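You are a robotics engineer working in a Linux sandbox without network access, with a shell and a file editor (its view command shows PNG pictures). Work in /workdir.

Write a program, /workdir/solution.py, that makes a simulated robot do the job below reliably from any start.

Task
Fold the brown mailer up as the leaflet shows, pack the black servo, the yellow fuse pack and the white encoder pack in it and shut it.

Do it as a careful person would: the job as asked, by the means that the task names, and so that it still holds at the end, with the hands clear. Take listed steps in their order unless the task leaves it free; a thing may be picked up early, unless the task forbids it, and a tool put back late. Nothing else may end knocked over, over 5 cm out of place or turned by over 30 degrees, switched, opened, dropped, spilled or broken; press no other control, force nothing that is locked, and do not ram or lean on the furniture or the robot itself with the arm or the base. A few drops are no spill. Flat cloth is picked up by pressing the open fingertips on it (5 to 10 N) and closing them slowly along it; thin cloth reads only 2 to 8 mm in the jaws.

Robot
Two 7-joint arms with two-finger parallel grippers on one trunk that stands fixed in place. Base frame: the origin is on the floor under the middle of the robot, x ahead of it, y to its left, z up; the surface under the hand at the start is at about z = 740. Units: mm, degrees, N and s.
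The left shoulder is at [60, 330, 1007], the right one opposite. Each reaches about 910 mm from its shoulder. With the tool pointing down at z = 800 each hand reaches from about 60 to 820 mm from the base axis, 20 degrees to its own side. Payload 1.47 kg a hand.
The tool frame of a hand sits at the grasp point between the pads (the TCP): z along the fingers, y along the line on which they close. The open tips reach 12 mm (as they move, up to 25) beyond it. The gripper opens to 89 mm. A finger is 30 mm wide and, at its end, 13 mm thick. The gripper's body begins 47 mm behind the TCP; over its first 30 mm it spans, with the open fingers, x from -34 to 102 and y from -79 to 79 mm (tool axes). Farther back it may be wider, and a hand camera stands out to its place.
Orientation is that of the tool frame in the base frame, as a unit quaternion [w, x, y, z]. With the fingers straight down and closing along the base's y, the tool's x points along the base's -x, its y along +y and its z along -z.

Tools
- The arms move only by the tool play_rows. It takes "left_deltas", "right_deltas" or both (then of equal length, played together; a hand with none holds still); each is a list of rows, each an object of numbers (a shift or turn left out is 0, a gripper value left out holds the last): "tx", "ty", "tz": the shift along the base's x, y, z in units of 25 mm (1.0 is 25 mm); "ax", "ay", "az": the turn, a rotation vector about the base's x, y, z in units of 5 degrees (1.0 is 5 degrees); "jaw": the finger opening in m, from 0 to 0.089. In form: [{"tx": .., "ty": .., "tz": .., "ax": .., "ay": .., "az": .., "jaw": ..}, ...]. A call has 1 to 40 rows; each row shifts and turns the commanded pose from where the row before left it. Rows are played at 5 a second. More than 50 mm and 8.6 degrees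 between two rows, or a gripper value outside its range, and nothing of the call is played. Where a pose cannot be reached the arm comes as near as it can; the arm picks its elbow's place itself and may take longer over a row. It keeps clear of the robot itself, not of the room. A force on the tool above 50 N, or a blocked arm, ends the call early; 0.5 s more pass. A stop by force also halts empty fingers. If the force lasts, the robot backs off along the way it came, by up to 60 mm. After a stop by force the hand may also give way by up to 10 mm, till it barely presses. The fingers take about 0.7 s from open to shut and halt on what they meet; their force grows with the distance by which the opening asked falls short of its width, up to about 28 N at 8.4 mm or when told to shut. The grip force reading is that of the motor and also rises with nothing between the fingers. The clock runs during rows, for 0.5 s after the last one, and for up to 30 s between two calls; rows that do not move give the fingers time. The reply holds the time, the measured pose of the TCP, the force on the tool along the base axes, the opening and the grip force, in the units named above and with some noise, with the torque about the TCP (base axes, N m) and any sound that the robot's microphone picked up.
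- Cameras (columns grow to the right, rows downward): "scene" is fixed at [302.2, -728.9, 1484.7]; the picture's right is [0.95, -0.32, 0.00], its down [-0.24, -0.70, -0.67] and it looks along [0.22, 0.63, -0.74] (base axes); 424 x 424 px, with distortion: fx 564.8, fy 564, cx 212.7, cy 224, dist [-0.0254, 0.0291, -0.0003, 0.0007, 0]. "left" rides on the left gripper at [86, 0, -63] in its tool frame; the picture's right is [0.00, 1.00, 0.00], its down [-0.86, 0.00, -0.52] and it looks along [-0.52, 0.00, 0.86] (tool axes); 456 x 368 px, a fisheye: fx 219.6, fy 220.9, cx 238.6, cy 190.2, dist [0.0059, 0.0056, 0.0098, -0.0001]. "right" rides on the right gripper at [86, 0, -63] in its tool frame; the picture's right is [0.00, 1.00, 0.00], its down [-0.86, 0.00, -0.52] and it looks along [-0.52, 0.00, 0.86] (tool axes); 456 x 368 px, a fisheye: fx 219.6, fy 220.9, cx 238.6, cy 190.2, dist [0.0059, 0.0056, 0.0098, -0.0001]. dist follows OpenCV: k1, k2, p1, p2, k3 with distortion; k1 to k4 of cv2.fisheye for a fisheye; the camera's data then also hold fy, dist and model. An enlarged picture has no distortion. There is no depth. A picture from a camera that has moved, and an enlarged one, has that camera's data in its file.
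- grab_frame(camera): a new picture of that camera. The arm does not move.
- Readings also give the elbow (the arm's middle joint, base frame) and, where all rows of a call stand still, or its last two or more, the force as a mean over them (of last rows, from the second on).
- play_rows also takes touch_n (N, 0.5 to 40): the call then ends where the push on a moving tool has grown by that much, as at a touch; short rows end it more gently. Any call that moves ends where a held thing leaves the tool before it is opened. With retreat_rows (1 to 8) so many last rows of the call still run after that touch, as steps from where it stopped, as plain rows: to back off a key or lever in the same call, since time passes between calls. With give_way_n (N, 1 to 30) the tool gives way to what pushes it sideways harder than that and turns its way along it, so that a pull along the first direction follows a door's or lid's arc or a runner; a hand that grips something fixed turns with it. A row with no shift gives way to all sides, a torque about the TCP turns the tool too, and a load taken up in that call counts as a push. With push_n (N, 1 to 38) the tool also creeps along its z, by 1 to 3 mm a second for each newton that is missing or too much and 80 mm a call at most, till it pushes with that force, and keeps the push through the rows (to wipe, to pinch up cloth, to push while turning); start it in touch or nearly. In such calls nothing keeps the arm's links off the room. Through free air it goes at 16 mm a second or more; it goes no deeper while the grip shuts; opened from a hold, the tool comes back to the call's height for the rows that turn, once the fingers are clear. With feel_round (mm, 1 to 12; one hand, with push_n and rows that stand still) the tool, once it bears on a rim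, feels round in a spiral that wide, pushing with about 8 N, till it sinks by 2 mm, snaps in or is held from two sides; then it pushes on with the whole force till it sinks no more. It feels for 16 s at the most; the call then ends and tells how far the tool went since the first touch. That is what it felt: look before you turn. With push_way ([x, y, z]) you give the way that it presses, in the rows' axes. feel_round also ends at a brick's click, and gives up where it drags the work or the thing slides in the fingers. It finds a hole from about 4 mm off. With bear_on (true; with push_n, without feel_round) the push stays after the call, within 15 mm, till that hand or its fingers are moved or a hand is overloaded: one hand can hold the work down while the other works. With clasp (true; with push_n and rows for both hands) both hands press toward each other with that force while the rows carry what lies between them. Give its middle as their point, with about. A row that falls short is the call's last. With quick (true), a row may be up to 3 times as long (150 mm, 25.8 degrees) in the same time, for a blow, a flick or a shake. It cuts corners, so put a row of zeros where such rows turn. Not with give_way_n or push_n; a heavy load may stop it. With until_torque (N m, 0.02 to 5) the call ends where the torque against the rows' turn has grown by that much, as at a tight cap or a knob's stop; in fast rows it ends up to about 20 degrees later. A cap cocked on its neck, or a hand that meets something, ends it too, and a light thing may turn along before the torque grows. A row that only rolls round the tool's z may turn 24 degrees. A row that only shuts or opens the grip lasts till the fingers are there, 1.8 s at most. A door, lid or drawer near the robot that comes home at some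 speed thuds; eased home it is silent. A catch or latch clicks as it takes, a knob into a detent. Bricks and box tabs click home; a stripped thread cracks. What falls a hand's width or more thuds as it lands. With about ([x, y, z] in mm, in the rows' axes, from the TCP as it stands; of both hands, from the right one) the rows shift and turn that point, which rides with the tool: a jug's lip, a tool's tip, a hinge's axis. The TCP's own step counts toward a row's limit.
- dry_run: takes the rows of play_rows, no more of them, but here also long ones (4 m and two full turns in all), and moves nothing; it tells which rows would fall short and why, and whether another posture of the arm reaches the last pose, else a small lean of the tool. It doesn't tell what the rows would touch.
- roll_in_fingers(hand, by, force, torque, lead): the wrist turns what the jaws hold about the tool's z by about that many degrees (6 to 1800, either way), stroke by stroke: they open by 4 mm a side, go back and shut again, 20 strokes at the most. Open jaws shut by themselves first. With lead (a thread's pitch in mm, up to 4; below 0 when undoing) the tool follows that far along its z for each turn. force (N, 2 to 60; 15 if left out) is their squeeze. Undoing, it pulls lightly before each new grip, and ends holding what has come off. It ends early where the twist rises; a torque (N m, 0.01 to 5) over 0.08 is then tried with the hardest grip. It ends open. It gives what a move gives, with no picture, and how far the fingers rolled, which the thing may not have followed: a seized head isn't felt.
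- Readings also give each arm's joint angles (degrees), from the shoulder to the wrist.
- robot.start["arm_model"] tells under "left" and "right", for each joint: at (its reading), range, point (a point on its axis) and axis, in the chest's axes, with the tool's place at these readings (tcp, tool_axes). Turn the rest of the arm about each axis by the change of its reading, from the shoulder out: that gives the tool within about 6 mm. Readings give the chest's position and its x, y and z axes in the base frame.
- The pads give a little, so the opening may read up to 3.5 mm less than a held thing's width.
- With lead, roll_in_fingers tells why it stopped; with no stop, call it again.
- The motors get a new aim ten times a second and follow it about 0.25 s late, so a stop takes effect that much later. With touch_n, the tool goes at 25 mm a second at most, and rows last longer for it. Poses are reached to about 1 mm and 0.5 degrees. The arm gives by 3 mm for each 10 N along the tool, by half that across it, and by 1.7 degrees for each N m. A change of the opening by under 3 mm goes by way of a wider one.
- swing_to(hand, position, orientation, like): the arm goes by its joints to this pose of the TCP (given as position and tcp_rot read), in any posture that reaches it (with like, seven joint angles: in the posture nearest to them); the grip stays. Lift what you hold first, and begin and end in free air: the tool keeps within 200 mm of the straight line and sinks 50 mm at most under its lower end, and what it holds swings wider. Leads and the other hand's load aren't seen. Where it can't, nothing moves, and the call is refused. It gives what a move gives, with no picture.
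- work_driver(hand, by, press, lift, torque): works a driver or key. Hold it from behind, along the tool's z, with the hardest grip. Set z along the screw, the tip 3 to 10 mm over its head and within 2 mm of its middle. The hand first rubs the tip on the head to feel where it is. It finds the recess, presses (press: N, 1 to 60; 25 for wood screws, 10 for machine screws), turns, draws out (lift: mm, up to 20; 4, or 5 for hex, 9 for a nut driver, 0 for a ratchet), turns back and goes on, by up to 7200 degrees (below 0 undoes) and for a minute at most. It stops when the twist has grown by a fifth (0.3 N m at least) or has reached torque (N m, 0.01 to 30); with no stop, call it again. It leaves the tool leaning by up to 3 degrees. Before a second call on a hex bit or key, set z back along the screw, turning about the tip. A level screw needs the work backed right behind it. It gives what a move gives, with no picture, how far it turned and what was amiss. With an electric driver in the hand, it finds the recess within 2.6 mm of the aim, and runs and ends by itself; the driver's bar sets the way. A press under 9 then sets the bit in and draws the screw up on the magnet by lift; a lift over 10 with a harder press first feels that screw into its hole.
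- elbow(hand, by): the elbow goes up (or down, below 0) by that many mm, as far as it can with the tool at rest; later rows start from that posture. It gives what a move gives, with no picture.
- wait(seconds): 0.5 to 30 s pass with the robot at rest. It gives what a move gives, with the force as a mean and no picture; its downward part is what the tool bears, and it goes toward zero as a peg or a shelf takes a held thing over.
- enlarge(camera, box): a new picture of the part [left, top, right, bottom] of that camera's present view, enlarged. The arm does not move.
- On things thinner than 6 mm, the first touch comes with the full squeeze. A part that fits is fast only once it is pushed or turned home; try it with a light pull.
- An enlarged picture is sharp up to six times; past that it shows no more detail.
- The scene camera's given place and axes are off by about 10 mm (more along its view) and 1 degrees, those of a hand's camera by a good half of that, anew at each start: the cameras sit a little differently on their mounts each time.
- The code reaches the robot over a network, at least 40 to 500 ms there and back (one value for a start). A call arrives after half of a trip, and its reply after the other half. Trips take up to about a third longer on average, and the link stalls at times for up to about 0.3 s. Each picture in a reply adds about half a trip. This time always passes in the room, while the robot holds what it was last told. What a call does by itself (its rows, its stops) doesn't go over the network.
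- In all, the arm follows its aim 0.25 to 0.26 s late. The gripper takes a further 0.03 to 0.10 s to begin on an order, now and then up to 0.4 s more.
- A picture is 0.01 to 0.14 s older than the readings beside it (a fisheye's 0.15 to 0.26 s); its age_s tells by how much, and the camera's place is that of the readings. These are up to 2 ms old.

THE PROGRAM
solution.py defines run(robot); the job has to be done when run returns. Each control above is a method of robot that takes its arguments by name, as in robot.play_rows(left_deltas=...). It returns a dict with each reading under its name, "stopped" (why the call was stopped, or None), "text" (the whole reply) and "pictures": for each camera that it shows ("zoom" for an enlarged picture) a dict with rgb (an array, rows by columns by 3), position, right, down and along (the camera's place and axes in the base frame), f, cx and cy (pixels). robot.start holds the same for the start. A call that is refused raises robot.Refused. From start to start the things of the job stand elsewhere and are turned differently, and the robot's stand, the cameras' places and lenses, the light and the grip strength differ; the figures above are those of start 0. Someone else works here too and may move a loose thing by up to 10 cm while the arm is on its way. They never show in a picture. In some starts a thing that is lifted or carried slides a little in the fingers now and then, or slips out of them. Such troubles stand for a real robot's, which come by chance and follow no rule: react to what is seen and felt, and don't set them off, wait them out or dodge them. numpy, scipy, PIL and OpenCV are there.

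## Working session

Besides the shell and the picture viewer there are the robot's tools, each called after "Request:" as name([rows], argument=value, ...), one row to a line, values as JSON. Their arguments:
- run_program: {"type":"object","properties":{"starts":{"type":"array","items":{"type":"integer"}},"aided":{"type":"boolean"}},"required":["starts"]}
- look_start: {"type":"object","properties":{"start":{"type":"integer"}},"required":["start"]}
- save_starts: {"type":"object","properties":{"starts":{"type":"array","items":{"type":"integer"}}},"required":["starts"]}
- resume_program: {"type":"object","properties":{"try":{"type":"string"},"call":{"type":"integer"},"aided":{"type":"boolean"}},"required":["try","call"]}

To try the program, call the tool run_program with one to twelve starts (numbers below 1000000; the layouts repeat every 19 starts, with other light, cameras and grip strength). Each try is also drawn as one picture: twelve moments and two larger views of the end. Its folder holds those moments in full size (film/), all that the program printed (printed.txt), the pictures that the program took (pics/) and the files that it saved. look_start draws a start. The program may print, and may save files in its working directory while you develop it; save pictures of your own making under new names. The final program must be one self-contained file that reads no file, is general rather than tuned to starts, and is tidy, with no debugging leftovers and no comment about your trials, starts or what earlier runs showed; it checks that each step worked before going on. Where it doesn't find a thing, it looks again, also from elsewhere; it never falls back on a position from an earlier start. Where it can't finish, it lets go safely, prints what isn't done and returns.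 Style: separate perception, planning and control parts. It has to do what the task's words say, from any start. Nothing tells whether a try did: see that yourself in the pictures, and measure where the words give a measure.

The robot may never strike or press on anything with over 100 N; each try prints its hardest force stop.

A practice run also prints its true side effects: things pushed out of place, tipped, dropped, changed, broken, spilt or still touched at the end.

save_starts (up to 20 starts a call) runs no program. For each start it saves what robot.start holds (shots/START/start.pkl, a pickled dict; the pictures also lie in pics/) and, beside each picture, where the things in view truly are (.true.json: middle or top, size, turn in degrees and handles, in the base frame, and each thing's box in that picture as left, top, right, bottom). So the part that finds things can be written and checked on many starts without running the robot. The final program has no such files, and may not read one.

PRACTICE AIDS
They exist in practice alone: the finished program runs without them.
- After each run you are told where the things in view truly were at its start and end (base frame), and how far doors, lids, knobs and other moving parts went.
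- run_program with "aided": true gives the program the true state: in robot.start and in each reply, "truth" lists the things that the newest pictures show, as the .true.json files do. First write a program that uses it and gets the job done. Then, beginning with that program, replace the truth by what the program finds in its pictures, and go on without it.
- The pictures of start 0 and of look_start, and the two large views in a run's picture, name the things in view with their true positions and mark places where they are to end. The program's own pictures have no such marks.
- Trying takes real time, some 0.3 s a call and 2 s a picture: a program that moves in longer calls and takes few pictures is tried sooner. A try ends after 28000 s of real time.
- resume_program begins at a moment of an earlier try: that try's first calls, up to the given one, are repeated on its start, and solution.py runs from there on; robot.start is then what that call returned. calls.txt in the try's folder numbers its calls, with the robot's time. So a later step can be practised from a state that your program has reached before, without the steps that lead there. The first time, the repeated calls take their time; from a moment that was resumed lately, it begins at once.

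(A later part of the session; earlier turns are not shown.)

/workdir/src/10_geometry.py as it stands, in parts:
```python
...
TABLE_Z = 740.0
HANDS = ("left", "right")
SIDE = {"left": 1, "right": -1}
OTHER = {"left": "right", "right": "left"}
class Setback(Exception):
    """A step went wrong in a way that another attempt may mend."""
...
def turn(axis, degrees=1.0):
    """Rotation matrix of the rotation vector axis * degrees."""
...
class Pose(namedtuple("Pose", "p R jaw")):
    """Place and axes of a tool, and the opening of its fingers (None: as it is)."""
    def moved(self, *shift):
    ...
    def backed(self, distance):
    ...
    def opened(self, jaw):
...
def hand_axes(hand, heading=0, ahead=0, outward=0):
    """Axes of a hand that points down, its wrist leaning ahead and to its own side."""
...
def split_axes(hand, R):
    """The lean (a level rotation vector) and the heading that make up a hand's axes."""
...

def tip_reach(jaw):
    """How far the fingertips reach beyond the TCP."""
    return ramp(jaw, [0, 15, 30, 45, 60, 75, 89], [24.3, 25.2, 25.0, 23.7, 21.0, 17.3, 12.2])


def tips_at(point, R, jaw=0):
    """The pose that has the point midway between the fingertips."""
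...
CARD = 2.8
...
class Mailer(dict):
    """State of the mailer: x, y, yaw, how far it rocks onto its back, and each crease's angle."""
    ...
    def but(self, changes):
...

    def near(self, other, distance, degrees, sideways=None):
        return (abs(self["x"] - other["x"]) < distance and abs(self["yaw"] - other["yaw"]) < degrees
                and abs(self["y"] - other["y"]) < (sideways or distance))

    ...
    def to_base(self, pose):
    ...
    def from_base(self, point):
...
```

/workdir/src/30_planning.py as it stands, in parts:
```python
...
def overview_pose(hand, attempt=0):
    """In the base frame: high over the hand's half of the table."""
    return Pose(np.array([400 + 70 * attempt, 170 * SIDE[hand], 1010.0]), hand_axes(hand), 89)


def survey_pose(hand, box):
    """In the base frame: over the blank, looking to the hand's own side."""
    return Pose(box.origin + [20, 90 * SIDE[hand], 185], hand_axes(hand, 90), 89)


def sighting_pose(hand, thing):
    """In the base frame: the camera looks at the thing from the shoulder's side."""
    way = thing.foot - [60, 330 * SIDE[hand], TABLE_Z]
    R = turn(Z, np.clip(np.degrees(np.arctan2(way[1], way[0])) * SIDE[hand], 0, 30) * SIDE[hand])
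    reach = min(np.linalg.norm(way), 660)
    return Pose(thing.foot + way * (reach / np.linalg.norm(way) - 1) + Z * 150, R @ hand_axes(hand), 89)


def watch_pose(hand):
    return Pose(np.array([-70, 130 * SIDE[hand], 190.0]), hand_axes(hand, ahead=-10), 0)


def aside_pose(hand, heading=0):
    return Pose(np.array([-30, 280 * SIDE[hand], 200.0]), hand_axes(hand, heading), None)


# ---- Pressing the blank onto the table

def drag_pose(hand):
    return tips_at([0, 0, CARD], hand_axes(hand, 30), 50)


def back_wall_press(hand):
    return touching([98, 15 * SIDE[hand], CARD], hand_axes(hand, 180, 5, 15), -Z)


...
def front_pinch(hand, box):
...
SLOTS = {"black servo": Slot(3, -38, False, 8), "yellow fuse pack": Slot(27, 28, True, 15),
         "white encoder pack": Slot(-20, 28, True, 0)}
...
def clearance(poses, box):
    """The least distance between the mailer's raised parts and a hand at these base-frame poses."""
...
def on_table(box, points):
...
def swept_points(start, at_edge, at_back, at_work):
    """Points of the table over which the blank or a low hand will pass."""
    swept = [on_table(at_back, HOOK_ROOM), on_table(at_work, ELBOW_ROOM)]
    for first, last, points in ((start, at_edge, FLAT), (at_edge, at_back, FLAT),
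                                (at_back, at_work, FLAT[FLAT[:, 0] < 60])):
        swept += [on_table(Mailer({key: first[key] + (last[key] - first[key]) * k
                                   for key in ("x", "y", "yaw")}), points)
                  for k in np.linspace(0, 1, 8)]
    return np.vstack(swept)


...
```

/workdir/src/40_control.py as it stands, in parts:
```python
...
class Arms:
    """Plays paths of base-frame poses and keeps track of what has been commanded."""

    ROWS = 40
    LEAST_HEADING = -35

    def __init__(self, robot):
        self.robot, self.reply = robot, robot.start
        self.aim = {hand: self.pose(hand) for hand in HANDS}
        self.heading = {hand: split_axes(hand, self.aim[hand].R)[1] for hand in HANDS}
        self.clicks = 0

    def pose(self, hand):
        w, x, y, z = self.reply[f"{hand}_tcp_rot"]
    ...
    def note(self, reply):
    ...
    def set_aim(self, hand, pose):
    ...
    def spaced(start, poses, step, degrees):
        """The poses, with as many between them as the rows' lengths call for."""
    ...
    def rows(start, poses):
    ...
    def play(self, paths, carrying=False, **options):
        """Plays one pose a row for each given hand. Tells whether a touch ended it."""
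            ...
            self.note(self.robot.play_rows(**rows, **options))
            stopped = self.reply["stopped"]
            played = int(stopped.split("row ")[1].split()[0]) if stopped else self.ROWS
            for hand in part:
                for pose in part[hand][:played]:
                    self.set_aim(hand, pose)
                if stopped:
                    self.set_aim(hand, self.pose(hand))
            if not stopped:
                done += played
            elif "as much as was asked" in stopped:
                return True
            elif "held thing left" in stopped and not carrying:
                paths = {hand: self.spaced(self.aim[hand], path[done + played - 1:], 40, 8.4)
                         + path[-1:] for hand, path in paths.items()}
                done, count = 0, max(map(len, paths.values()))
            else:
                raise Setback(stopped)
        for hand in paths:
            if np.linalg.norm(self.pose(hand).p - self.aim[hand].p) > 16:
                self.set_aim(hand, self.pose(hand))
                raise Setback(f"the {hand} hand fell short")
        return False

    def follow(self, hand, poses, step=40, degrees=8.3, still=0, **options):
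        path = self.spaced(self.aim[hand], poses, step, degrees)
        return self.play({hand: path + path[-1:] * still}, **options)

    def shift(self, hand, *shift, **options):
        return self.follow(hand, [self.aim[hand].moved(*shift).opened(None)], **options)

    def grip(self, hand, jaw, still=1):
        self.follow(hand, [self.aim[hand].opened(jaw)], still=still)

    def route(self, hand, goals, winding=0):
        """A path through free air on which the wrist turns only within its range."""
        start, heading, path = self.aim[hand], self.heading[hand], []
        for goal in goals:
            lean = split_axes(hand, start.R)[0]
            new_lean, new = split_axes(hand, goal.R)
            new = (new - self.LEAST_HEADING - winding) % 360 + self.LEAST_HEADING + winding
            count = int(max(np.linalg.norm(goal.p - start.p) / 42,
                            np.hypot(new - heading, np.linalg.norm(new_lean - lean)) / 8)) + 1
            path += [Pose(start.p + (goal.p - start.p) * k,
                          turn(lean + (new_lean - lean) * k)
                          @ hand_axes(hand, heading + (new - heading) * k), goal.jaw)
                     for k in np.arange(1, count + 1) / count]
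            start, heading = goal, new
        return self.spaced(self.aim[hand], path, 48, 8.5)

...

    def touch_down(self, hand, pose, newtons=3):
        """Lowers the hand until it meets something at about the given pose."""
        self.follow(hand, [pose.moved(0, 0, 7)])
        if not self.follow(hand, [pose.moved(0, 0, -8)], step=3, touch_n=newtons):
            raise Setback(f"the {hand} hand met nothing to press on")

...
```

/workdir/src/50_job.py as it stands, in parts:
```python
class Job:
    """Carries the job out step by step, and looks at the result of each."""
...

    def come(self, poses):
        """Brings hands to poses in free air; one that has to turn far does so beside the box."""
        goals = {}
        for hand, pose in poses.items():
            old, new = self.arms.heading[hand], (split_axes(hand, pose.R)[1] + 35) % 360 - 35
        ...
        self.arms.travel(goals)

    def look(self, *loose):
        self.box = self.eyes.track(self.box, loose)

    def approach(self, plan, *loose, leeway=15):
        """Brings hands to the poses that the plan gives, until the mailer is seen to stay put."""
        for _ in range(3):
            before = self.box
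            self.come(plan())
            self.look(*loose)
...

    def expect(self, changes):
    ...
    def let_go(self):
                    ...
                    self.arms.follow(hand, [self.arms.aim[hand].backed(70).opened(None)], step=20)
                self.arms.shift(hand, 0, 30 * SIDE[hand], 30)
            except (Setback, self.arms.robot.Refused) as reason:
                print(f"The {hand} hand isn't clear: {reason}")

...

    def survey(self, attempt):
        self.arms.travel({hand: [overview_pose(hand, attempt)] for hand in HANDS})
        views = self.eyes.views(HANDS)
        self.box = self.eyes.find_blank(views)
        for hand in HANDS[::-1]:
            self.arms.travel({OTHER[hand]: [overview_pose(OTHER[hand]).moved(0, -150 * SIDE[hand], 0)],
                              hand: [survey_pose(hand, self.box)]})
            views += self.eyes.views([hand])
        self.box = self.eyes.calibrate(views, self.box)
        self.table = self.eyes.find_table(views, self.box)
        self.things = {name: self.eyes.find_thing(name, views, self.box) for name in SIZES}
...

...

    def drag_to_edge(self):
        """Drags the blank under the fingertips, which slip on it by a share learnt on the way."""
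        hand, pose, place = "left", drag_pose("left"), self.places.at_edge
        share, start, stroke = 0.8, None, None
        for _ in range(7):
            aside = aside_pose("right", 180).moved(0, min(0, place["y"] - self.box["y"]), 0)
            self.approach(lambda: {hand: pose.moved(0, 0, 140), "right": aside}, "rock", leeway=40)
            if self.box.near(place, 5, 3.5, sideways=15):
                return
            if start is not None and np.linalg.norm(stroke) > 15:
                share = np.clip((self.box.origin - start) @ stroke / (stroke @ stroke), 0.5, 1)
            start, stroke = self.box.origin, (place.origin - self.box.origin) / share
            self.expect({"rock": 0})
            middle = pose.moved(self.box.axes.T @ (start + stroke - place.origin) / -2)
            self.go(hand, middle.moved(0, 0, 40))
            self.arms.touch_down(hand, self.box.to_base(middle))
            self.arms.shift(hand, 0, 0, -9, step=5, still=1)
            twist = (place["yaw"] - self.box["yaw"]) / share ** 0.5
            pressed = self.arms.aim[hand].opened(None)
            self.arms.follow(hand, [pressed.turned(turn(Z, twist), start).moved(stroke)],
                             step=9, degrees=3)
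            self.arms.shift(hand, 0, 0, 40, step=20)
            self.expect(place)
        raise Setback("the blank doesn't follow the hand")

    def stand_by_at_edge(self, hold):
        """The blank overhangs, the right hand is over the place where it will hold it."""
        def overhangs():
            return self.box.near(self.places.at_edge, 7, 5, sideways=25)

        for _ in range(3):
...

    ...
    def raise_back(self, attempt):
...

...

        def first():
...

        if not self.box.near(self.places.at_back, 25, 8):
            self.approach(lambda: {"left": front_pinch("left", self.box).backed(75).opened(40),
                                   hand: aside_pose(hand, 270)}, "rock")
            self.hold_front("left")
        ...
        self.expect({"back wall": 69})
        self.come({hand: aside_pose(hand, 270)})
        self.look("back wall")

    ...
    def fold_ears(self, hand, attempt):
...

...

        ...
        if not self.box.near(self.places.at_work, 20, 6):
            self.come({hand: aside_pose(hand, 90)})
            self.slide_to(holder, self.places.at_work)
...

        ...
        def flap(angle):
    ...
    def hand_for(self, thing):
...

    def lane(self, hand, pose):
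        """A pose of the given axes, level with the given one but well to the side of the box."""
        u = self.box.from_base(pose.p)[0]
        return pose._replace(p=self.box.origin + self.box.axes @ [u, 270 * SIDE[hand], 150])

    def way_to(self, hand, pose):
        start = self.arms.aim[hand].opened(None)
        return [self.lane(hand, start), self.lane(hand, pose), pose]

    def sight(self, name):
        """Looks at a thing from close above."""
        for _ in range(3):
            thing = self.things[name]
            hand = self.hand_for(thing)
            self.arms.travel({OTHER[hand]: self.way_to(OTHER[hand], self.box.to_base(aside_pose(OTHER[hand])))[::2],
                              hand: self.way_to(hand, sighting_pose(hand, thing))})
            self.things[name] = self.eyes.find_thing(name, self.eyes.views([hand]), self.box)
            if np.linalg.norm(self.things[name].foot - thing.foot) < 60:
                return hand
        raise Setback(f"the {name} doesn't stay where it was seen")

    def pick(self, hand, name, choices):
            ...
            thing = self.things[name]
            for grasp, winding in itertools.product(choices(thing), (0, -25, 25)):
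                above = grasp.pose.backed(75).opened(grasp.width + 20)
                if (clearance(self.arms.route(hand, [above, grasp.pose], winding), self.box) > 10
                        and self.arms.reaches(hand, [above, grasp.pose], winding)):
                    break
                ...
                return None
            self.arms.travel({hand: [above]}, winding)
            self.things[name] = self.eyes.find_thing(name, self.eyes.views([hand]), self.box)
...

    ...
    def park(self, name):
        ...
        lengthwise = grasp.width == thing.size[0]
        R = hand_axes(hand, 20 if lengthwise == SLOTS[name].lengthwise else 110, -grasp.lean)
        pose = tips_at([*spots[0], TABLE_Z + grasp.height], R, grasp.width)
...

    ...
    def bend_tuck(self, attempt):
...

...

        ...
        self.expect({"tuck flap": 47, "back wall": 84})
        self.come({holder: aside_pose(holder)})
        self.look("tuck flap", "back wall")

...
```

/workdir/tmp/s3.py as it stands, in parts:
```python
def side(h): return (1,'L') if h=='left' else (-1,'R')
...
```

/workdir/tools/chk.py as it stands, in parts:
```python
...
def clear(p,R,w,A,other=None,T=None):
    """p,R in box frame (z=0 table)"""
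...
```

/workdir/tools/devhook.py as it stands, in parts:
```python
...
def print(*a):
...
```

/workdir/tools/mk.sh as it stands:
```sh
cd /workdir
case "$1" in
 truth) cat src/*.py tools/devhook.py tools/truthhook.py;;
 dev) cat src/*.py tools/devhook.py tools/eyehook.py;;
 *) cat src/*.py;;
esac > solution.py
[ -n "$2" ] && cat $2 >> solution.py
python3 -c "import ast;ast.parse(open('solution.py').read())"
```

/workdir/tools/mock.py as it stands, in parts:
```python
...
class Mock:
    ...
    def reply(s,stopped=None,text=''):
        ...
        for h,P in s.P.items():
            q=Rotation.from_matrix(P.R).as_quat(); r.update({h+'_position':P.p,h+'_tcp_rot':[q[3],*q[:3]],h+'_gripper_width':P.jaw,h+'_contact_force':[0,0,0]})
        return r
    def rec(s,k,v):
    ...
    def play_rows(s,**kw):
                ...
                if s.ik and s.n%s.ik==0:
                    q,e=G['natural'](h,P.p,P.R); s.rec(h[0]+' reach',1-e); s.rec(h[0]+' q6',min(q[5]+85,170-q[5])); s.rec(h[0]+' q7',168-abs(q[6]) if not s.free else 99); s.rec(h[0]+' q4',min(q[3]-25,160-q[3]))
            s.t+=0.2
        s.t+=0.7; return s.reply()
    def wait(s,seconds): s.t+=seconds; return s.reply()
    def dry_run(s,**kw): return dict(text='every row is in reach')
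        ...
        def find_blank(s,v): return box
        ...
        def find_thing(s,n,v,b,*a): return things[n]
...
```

```bash
cd /workdir && python3 - <<'EOF'
import re
def sub(f,a,b,n=1):
    s=open(f).read(); assert s.count(a)>=1,(f,a); 
    if n==1: assert s.count(a)==1,(f,a,s.count(a))
    open(f,'w').write(s.replace(a,b))
G='src/10_geometry.py'; P='src/30_planning.py'; C='src/40_control.py'; J='src/50_job.py'
sub(G,'''def tip_reach(jaw):''','''def shoulder_way(hand, point):
    """How far a point lies from the hand's shoulder, seen from above, and at what inward angle."""
    x, y = point[0] - 60, 330 - SIDE[hand] * point[1]
    return np.hypot(x, y), np.degrees(np.arctan2(y, x))


def least_heading(hand, point):
    """The heading at which the wrist's last joint nears its end; it has 330 degrees from there."""
    return 12 - shoulder_way(hand, point)[1]


def wound(hand, pose):
    """The pose's heading, as counted within the wrist's range."""
    low = least_heading(hand, pose.p) - 15
    return (split_axes(hand, pose.R)[1] - low) % 360 + low


def tip_reach(jaw):''')
sub(P,'''    return Pose(np.array([400 + 70 * attempt, 170 * SIDE[hand], 1010.0]), hand_axes(hand), 89)''',
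'''    return Pose(np.array([400 + 70 * attempt, 170 * SIDE[hand], 1010.0]), hand_axes(hand), 89)


def rest_pose(hand, heading=30):
    """In the base frame: high ahead of the shoulder, where the arm is free to turn."""
    return Pose(np.array([440, 310 * SIDE[hand], 980.0]), hand_axes(hand, heading), None)''')
s=open(P).read()
a=s.index('def sighting_pose'); b=s.index('def watch_pose')
s=s[:a]+'''def sighting_pose(hand, thing):
    """In the base frame: the camera looks at the thing from the shoulder's side."""
    way = thing.foot - [60, 330 * SIDE[hand], TABLE_Z]
    point = thing.foot - way * max(0, 1 - 660 / np.linalg.norm(way)) + Z * 150
    return Pose(point, hand_axes(hand, max(0, least_heading(hand, point) + 8)), 89)


'''+s[b:]
a=s.index('def aside_pose'); b=s.index('def back_wall_press')
s=s[:a]+'''# ---- Pressing the blank onto the table

def drag_pose(hand, box):
    """In the base frame: the fingertips are on the hand's side flap."""
    return tips_at(box.origin + box.axes @ [0, 130 * SIDE[hand], CARD], hand_axes(hand, 28))


'''+s[b:]
open(P,'w').write(s)

s=open(C).read()
s=s.replace("    LEAST_HEADING = -35\n","")
s=s.replace('''            if not stopped:
                done += played
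''','''            if not stopped:
                done += played
                self.check_reached(paths)
''')
a=s.index("        for hand in paths:\n            if np.linalg.norm(self.pose"); b=s.index("    def follow")
s=s[:a]+'''        return False

    def check_reached(self, hands):
        short = [hand for hand in hands if np.linalg.norm(self.pose(hand).p - self.aim[hand].p) > 16]
        if short and "out of reach" in self.reply["text"]:
            for hand in hands:
                self.set_aim(hand, self.pose(hand))
            raise Setback(f"the {short[0]} hand fell short")

'''+s[b:]
a=s.index("    def route("); b=s.index("    def touch_down")
s=s[:a]+'''    def route(self, hand, goals):
        """A path through free air on which the wrist turns only within its range."""
        start, heading, path = self.aim[hand], self.heading[hand], []
        for goal in goals:
            lean, new_lean = split_axes(hand, start.R)[0], split_axes(hand, goal.R)[0]
            new = wound(hand, goal)
            count = int(max(np.linalg.norm(goal.p - start.p) / 42,
                            np.hypot(new - heading, np.linalg.norm(new_lean - lean)) / 8)) + 1
            path += [Pose(start.p + (goal.p - start.p) * k,
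                          turn(lean + (new_lean - lean) * k)
                          @ hand_axes(hand, heading + (new - heading) * k), goal.jaw)
                     for k in np.arange(1, count + 1) / count]
            start, heading = goal, new
        return self.spaced(self.aim[hand], path, 48, 8.5)

    def travel(self, goals, **options):
        """Takes each given hand through its goals in free air and lets it come to rest."""
        paths = {hand: self.route(hand, goals[hand]) for hand in goals}
        self.play({hand: path + path[-1:] for hand, path in paths.items()}, **options)
        for hand in goals:
            self.set_aim(hand, self.pose(hand))

    def reaches(self, hand, goals):
        path = self.route(hand, goals)
        path = path[::-(len(path) // self.ROWS + 2)][::-1]
        reply = self.robot.dry_run(**{f"{hand}_deltas": self.rows(self.aim[hand], path)})
        return "fall short" not in reply["text"]

    def is_twisted(self, hand):
        """Whether the arm has drifted far from the posture with the elbow straight up."""
        angles = self.reply[f"{hand}_joint angles"]
        return max(abs(angles[2]), abs(angles[4])) > 55

    def swing(self, hand, pose):
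        """Goes by the joints to a pose that points down, with the elbow straight up."""
        bearing, heading = shoulder_way(hand, pose.p)[1], wound(hand, pose)
        x, y, z, w = Rotation.from_matrix(pose.R).as_quat().tolist()
        self.note(self.robot.swing_to(
            hand=hand, position=pose.p.tolist(), orientation=[w, x, y, z],
            like=[float(bearing), -18, 0, 127, 0, 70, float(heading + bearing - 180)]))
        self.heading[hand] = heading
        self.set_aim(hand, self.pose(hand))

'''+s[b:]
open(C,'w').write(s)

s=open(J).read()
a=s.index("    def come("); b=s.index("    def look(")
s=s[:a]+'''    def withdraw(self, hand, heading=30):
        """Takes a hand out to its side, where it turns and the arm is straightened."""
        rest = rest_pose(hand, heading)
        old = max(self.arms.heading[hand], least_heading(hand, rest.p) + 5)
        self.arms.travel({hand: [rest_pose(hand, old).moved(0, 0, -30)]})
        self.arms.swing(hand, rest)

    def bring(self, poses):
        """Brings hands to base-frame poses in free air."""
        for hand, pose in poses.items():
            heading = wound(hand, pose)
            if (abs(heading - self.arms.heading[hand]) > 75 or self.arms.is_twisted(hand)
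                    and np.linalg.norm(pose.p - self.arms.aim[hand].p) > 60):
                self.withdraw(hand, max(heading, 30))
        self.arms.travel({hand: [pose] for hand, pose in poses.items()})

    def come(self, poses):
        self.bring({hand: self.box.to_base(pose) for hand, pose in poses.items()})

'''+s[b:]
a=s.index("    def survey("); b=s.index("        self.box = self.eyes.calibrate")
s=s[:a]+'''    def survey(self, attempt):
        for hand in HANDS:
            self.arms.swing(hand, rest_pose(hand))
        self.bring({hand: overview_pose(hand, attempt) for hand in HANDS})
        views = self.eyes.views(HANDS)
        self.box = self.eyes.find_blank(views)
        for hand in HANDS[::-1]:
            self.arms.travel({OTHER[hand]: [rest_pose(OTHER[hand])], hand: [survey_pose(hand, self.box)]})
            views += self.eyes.views([hand])
'''+s[b:]
a=s.index("    def drag_to_edge("); b=s.index("    def stand_by_at_edge")
s=s[:a]+'''    def drag_to_edge(self):
        """Drags the blank under the fingertips of both hands, which slip on it by a share."""
        place, share = self.places.at_edge, 0.8

        def poses(along, height):
            box = self.box.toward(place, along)
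            return {hand: drag_pose(hand, box).moved(0, 0, height) for hand in HANDS}

        for _ in range(6):
            for _ in range(2):
                before = self.box
                self.bring(poses(0, 140))
                self.look("rock")
                if self.box.near(before, 30, 15):
                    break
            if self.box.near(place, 5, 2.5, sideways=15):
                return
            slip = (1 / share - 1) / 2
            self.arms.travel({hand: [pose] for hand, pose in poses(-slip, 40).items()})
            for hand, pose in poses(-slip, 0).items():
                self.arms.touch_down(hand, pose)
            depth = {hand: self.arms.aim[hand].p[2] - drag_pose(hand, place).p[2] - 7 for hand in HANDS}
            self.arms.follow_both({hand: [poses(along, depth[hand])[hand]
                                          for along in [-slip, *np.linspace(-slip, 1 + slip, 8)]]
                                   for hand in HANDS}, step=9)
            self.arms.travel({hand: [pose] for hand, pose in poses(1 + slip, 35).items()})
            self.expect({**place, "rock": 0})
        raise Setback("the blank doesn't follow the hands")

'''+s[b:]
s=s.replace('''self.come({hand: aside_pose(hand, 270)})''','''self.withdraw(hand, 270)''')
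s=s.replace('''            self.approach(lambda: {"left": front_pinch("left", self.box).backed(75).opened(40),
                                   hand: aside_pose(hand, 270)}, "rock")''','''            self.withdraw(hand, 270)
            self.approach(lambda: {"left": front_pinch("left", self.box).backed(75).opened(40)}, "rock")''')
s=s.replace('''self.come({hand: aside_pose(hand, 90)})''','''self.withdraw(hand, 90)''')
s=s.replace('''self.come({holder: aside_pose(holder)})''','''self.withdraw(holder)''')
a=s.index("    def lane("); b=s.index("            self.things[name] = self.eyes.find_thing(name, self.eyes.views([hand]), self.box)\n            if np.linalg.norm(self.things[name].foot - thing.foot) < 60")
s=s[:a]+'''    def lane(self, hand, pose):
        """A pose like the given one and level with it, but well to the side of the box."""
        u = self.box.from_base(pose.p)[0]
        point = self.box.origin + self.box.axes @ [min(u, 200), 270 * SIDE[hand], 150]
        more = max(0, least_heading(hand, point) + 5 - wound(hand, pose))
        return Pose(point, turn(Z, more * SIDE[hand]) @ pose.R, None)

    def sight(self, name):
        """Looks at a thing from close above."""
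        for _ in range(3):
            thing = self.things[name]
            hand = self.hand_for(thing)
            pose = sighting_pose(hand, thing)
            self.bring({OTHER[hand]: rest_pose(OTHER[hand])})
            self.arms.travel({hand: [self.lane(hand, self.arms.aim[hand])]})
            if self.arms.is_twisted(hand):
                self.withdraw(hand)
            self.arms.travel({hand: [self.lane(hand, pose), pose]})
'''+s[b:]
s=s.replace("for grasp, winding in itertools.product(choices(thing), (0, -25, 25)):","for grasp in sorted(choices(thing), key=lambda g: wound(hand, g.pose) > 200):")
s=s.replace('''                if (clearance(self.arms.route(hand, [above, grasp.pose], winding), self.box) > 10
                        and self.arms.reaches(hand, [above, grasp.pose], winding)):''','''                if (0 < wound(hand, above) - least_heading(hand, above.p) < 330
                        and clearance(self.arms.route(hand, [above, grasp.pose]), self.box) > 10
                        and self.arms.reaches(hand, [above, grasp.pose])):''')
s=s.replace("self.arms.travel({hand: [above]}, winding)","self.arms.travel({hand: [above]})")
s=s.replace("hand_axes(hand, 20 if lengthwise == SLOTS[name].lengthwise else 110,","hand_axes(hand, 30 if lengthwise == SLOTS[name].lengthwise else 120,")
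s=s.replace('''                self.arms.shift(hand, 0, 30 * SIDE[hand], 30)
''','''                self.arms.shift(hand, 0, 0, 30)
''')
open(J,'w').write(s)
sub(C,'''    def shift(self''','''    def follow_both(self, poses, step):
        paths = {hand: self.spaced(self.aim[hand], poses[hand], step, 8) for hand in poses}
        count = max(map(len, paths.values()))
        self.play({hand: [path[(k + 1) * len(path) // count - 1] for k in range(count)]
                   for hand, path in paths.items()})

    def shift(self''')
sub(G,'''    def near(self, other''','''    def toward(self, other, share):
        return self.but({key: self[key] + (other[key] - self[key]) * share for key in ("x", "y", "yaw")})

    def near(self, other''')
sub(P,'''        swept += [on_table(Mailer({key: first[key] + (last[key] - first[key]) * k
                                   for key in ("x", "y", "yaw")}), points)
                  for k in np.linspace(0, 1, 8)]''','''        swept += [on_table(first.toward(last, share), points) for share in np.linspace(0, 1, 8)]''')
EOF
grep -n "aside_pose\|winding" src/*.py
```

```text
src/10_geometry.py:199:    winding = np.sign(np.cross(corners, sides)[:, 2].sum())
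src/10_geometry.py:204:        normals += [unit(np.cross(side, Z)) * winding for _ in range(count)]
```

```bash
cd /workdir && python3 - <<'EOF'
def sub(f,a,b):
    s=open(f).read(); assert s.count(a)==1,(f,a,s.count(a)); open(f,'w').write(s.replace(a,b))
C='src/40_control.py'; J='src/50_job.py'
s=open(C).read(); a=s.index("    def follow_both"); b=s.index("    def shift(self"); open(C,'w').write(s[:a]+s[b:])
s=open(J).read()
a=s.index("    def drag_to_edge("); b=s.index("    def stand_by_at_edge")
s=s[:a]+'''    def drag_to_edge(self):
        """Drags the blank under the fingertips of both hands, which slip a little on it."""
        place, first, last = self.places.at_edge, -0.12, 1.12

        def pose(hand, share, height=0):
            return drag_pose(hand, self.box.toward(place, share)).moved(0, 0, height)

        for _ in range(6):
            self.approach(lambda: {hand: pose(hand, 0, 140) for hand in HANDS}, "rock",
                          leeway=30, move=self.bring)
            if self.box.near(place, 5, 2.5, sideways=15):
                return
            self.arms.travel({hand: [pose(hand, first, 45)] for hand in HANDS})
            for hand in HANDS:
                self.arms.touch_down(hand, pose(hand, first))
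            touch = {hand: self.arms.aim[hand].p[2] - pose(hand, 0).p[2] for hand in HANDS}
            length = max(np.linalg.norm(pose(hand, last).p - pose(hand, first).p) for hand in HANDS)
            shares = [first, *np.linspace(first, last, int(length / 9) + 3), last]
            self.arms.play({hand: [pose(hand, share, touch[hand] - 6) for share in shares]
                            for hand in HANDS})
            self.arms.travel({hand: [pose(hand, last, 35)] for hand in HANDS})
            self.expect({**place, "rock": 0})
        raise Setback("the blank doesn't follow the hands")

'''+s[b:]
s=s.replace('''    def approach(self, plan, *loose, leeway=15):''','''    def approach(self, plan, *loose, leeway=15, move=None):''').replace('''            self.come(plan())''','''            (move or self.come)(plan())''')
open(J,'w').write(s)
sub('tools/mock.py',"h+'_contact_force':[0,0,0]}","h+'_contact_force':[0,0,0],h+'_joint angles':[0]*7}")
sub('tools/mock.py',"    def wait(s,seconds)","""    def swing_to(s,hand,position,orientation,like):
        w,x,y,z=orientation; s.P[hand]=Pose(np.array(position),Rotation.from_quat([x,y,z,w]).as_matrix(),s.P[hand].jaw); s.t+=3; return s.reply()
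    def wait(s,seconds)""")
sub('tools/mock.py',"s.rec(h[0]+' q7',168-abs(q[6]) if not s.free else 99)","s.rec(h[0]+' q7',172-abs(q[6]))")
EOF
cat >> tools/devhook.py <<'EOF'
_note2=Arms.note
def note2(s,r):
    _note2(s,r)
    for h in HANDS:
        q=np.array(r[h+'_joint angles']); lo,hi=QQ.get(h,(q,q)); QQ[h]=np.minimum(lo,q),np.maximum(hi,q)
QQ={}
Arms.note=note2
_insist2=Job.insist
def insist2(s,what,*a):
    try: return _insist2(s,what,*a)
    finally:
        print('   Q',*[h[0]+' '+' '.join('%d:%d'%(a,b) for a,b in zip(*QQ[h])) for h in QQ]); QQ.clear()
Job.insist=insist2
_sw=Arms.swing
def sw(s,hand,pose):
    q=np.round(s.reply[hand+'_joint angles']).astype(int).tolist(); t=s.reply['clock']; _sw(s,hand,pose); print('   swing',hand,q,np.round(s.reply[hand+'_joint angles']).astype(int).tolist(),'%.1fs'%(s.reply['clock']-t))
Arms.swing=sw
EOF
python3 tools/mock.py 0 $(seq 0 18) 2>&1 | cut -c1-150
```

```text
== layout 0
   put black servo [560. 280. 769.]
   put yellow fuse pack [460. 320. 769.]
   put white encoder pack [ 560. -340.  769.]
The mailer is folded, packed and shut.
edge 228 at [(326, -80), (408, -20), (470, -20)] t 625 calls 277 pics 89
  crease the back wall         l beam     -10  self.slip_under("left", start)
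  raise the front wall         hands      -16  self.go(hand, *sweep(pose, 130, peak), step=2.5, still=3)
  raise the front wall         l beam     -10  self.slip_under(hand, pose(first))
  shut the lid                 r box      -11  self.approach(lambda: {hand: shutting_poses(hand, self.box)[0][0].move
== layout 1
The mailer is folded, packed and shut.
edge 378 at [(476, 40), (476, 40), (470, 40)] t 518 calls 227 pics 78
  raise the front wall         hands      -16  self.go(hand, *sweep(pose, 130, peak), step=2.5, still=3)
  pack the yellow fuse pack    l box       -2  grasp = self.pick(hand, name, lambda thing: grasps(
  shut the lid                 r box      -11  self.approach(lambda: {hand: shutting_poses(hand, self.box)[0][0].move
== layout 2
The mailer is folded, packed and shut.
edge 278 at [(376, -40), (458, 0), (470, 0)] t 534 calls 234 pics 80
  raise the front wall         hands      -16  self.go(hand, *sweep(pose, 130, peak), step=2.5, still=3)
  shut the lid                 r box      -11  self.approach(lambda: {hand: shutting_poses(hand, self.box)[0][0].move
== layout 3
   put black servo [640. 260. 769.]
The mailer is folded, packed and shut.
edge 278 at [(376, -40), (458, -40), (470, -40)] t 549 calls 247 pics 83
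  raise the front wall         hands      -16  self.go(hand, *sweep(pose, 130, peak), step=2.5, still=3)
  shut the lid                 r box      -11  self.approach(lambda: {hand: shutting_poses(hand, self.box)[0][0].move
== layout 4
The mailer is folded, packed and shut.
edge 378 at [(476, -20), (476, -20), (470, -20)] t 512 calls 227 pics 78
  raise the front wall         hands      -16  self.go(hand, *sweep(pose, 130, peak), step=2.5, still=3)
  shut the lid                 r box      -11  self.approach(lambda: {hand: shutting_poses(hand, self.box)[0][0].move
== layout 5
   put black servo [560. 280. 769.]
   put yellow fuse pack [640. 200. 769.]
The mailer is folded, packed and shut.
edge 330 at [(428, -20), (470, -20), (470, -20)] t 577 calls 261 pics 86
  raise the front wall         hands      -16  self.go(hand, *sweep(pose, 130, peak), step=2.5, still=3)
  shut the lid                 r box      -11  self.approach(lambda: {hand: shutting_poses(hand, self.box)[0][0].move
== layout 6
   put yellow fuse pack [560. 280. 769.]
The mailer is folded, packed and shut.
edge 378 at [(476, -20), (476, -20), (470, -20)] t 542 calls 241 pics 81
  raise the front wall         hands      -16  self.go(hand, *sweep(pose, 130, peak), step=2.5, still=3)
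  shut the lid                 r box      -11  self.approach(lambda: {hand: shutting_poses(hand, self.box)[0][0].move
== layout 7
   put black servo [578. 300. 769.]
The mailer is folded, packed and shut.
edge 428 at [(526, -20), (526, -20), (508, -20)] t 554 calls 241 pics 81
  raise the front wall         hands      -16  self.go(hand, *sweep(pose, 130, peak), step=2.5, still=3)
  shut the lid                 r box      -11  self.approach(lambda: {hand: shutting_poses(hand, self.box)[0][0].move
== layout 8
   put black servo [560. 280. 769.]
The mailer is folded, packed and shut.
edge 378 at [(476, -20), (476, -20), (470, -20)] t 545 calls 240 pics 81
  raise the front wall         hands      -16  self.go(hand, *sweep(pose, 130, peak), step=2.5, still=3)
  shut the lid                 r box      -11  self.approach(lambda: {hand: shutting_poses(hand, self.box)[0][0].move
== layout 9
The mailer is folded, packed and shut.
edge 378 at [(476, -40), (476, -40), (470, -40)] t 524 calls 227 pics 78
  raise the front wall         hands      -16  self.go(hand, *sweep(pose, 130, peak), step=2.5, still=3)
  shut the lid                 r box      -11  self.approach(lambda: {hand: shutting_poses(hand, self.box)[0][0].move
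== layout 10
   put white encoder pack [ 560. -320.  769.]
The mailer is folded, packed and shut.
edge 278 at [(376, -40), (458, -20), (470, -20)] t 561 calls 248 pics 83
  raise the front wall         hands      -16  self.go(hand, *sweep(pose, 130, peak), step=2.5, still=3)
  shut the lid                 r box      -11  self.approach(lambda: {hand: shutting_poses(hand, self.box)[0][0].move
== layout 11
   put black servo [560. 300. 769.]
   put yellow fuse pack [460. 340. 769.]
The mailer is folded, packed and shut.
edge 228 at [(326, -80), (408, 0), (470, 0)] t 587 calls 263 pics 86
  crease the back wall         l beam     -10  self.slip_under("left", start)
  raise the front wall         hands      -16  self.go(hand, *sweep(pose, 130, peak), step=2.5, still=3)
  raise the front wall         l beam     -10  self.slip_under(hand, pose(first))
  shut the lid                 r box      -11  self.approach(lambda: {hand: shutting_poses(hand, self.box)[0][0].move
== layout 12
   put black servo [560. 300. 769.]
   put yellow fuse pack [640. 220. 769.]
The mailer is folded, packed and shut.
edge 378 at [(476, 0), (476, 0), (470, 0)] t 580 calls 254 pics 84
  raise the front wall         hands      -16  self.go(hand, *sweep(pose, 130, peak), step=2.5, still=3)
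  shut the lid                 r box      -11  self.approach(lambda: {hand: shutting_poses(hand, self.box)[0][0].move
== layout 13
The mailer is folded, packed and shut.
edge 278 at [(376, -40), (458, -20), (470, -20)] t 533 calls 234 pics 80
  raise the front wall         hands      -16  self.go(hand, *sweep(pose, 130, peak), step=2.5, still=3)
  shut the lid                 r box      -11  self.approach(lambda: {hand: shutting_poses(hand, self.box)[0][0].move
== layout 14
   put black servo [560. 280. 769.]
   put yellow fuse pack [460. 320. 769.]
The mailer is folded, packed and shut.
edge 278 at [(376, -40), (458, -20), (470, -20)] t 590 calls 261 pics 86
  raise the front wall         hands      -16  self.go(hand, *sweep(pose, 130, peak), step=2.5, still=3)
  shut the lid                 r box      -11  self.approach(lambda: {hand: shutting_poses(hand, self.box)[0][0].move
== layout 15
   put black servo [560. 260. 769.]
The mailer is folded, packed and shut.
edge 378 at [(476, -40), (476, -40), (470, -40)] t 553 calls 240 pics 81
  raise the front wall         hands      -16  self.go(hand, *sweep(pose, 130, peak), step=2.5, still=3)
  shut the lid                 r box      -11  self.approach(lambda: {hand: shutting_poses(hand, self.box)[0][0].move
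== layout 16
   put black servo [580. 320. 769.]
   put yellow fuse pack [460. 300. 769.]
The mailer is folded, packed and shut.
edge 278 at [(376, -40), (458, -20), (470, -20)] t 576 calls 261 pics 86
  raise the front wall         hands      -16  self.go(hand, *sweep(pose, 130, peak), step=2.5, still=3)
  shut the lid                 r box      -11  self.approach(lambda: {hand: shutting_poses(hand, self.box)[0][0].move
== layout 17
   put yellow fuse pack [500. 320. 769.]
The mailer is folded, packed and shut.
edge 378 at [(476, -20), (476, -20), (470, -20)] t 550 calls 241 pics 81
  raise the front wall         hands      -16  self.go(hand, *sweep(pose, 130, peak), step=2.5, still=3)
  shut the lid                 r box      -11  self.approach(lambda: {hand: shutting_poses(hand, self.box)[0][0].move
== layout 18
   put black servo [560. 280. 769.]
   put yellow fuse pack [640. 200. 769.]
The mailer is folded, packed and shut.
edge 330 at [(428, -20), (470, -20), (470, -20)] t 593 calls 261 pics 86
  raise the front wall         hands      -16  self.go(hand, *sweep(pose, 130, peak), step=2.5, still=3)
  shut the lid                 r box      -11  self.approach(lambda: {hand: shutting_poses(hand, self.box)[0][0].move
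```

```bash
cd /workdir && sh tools/mk.sh truth
```

```text
(no output)
```

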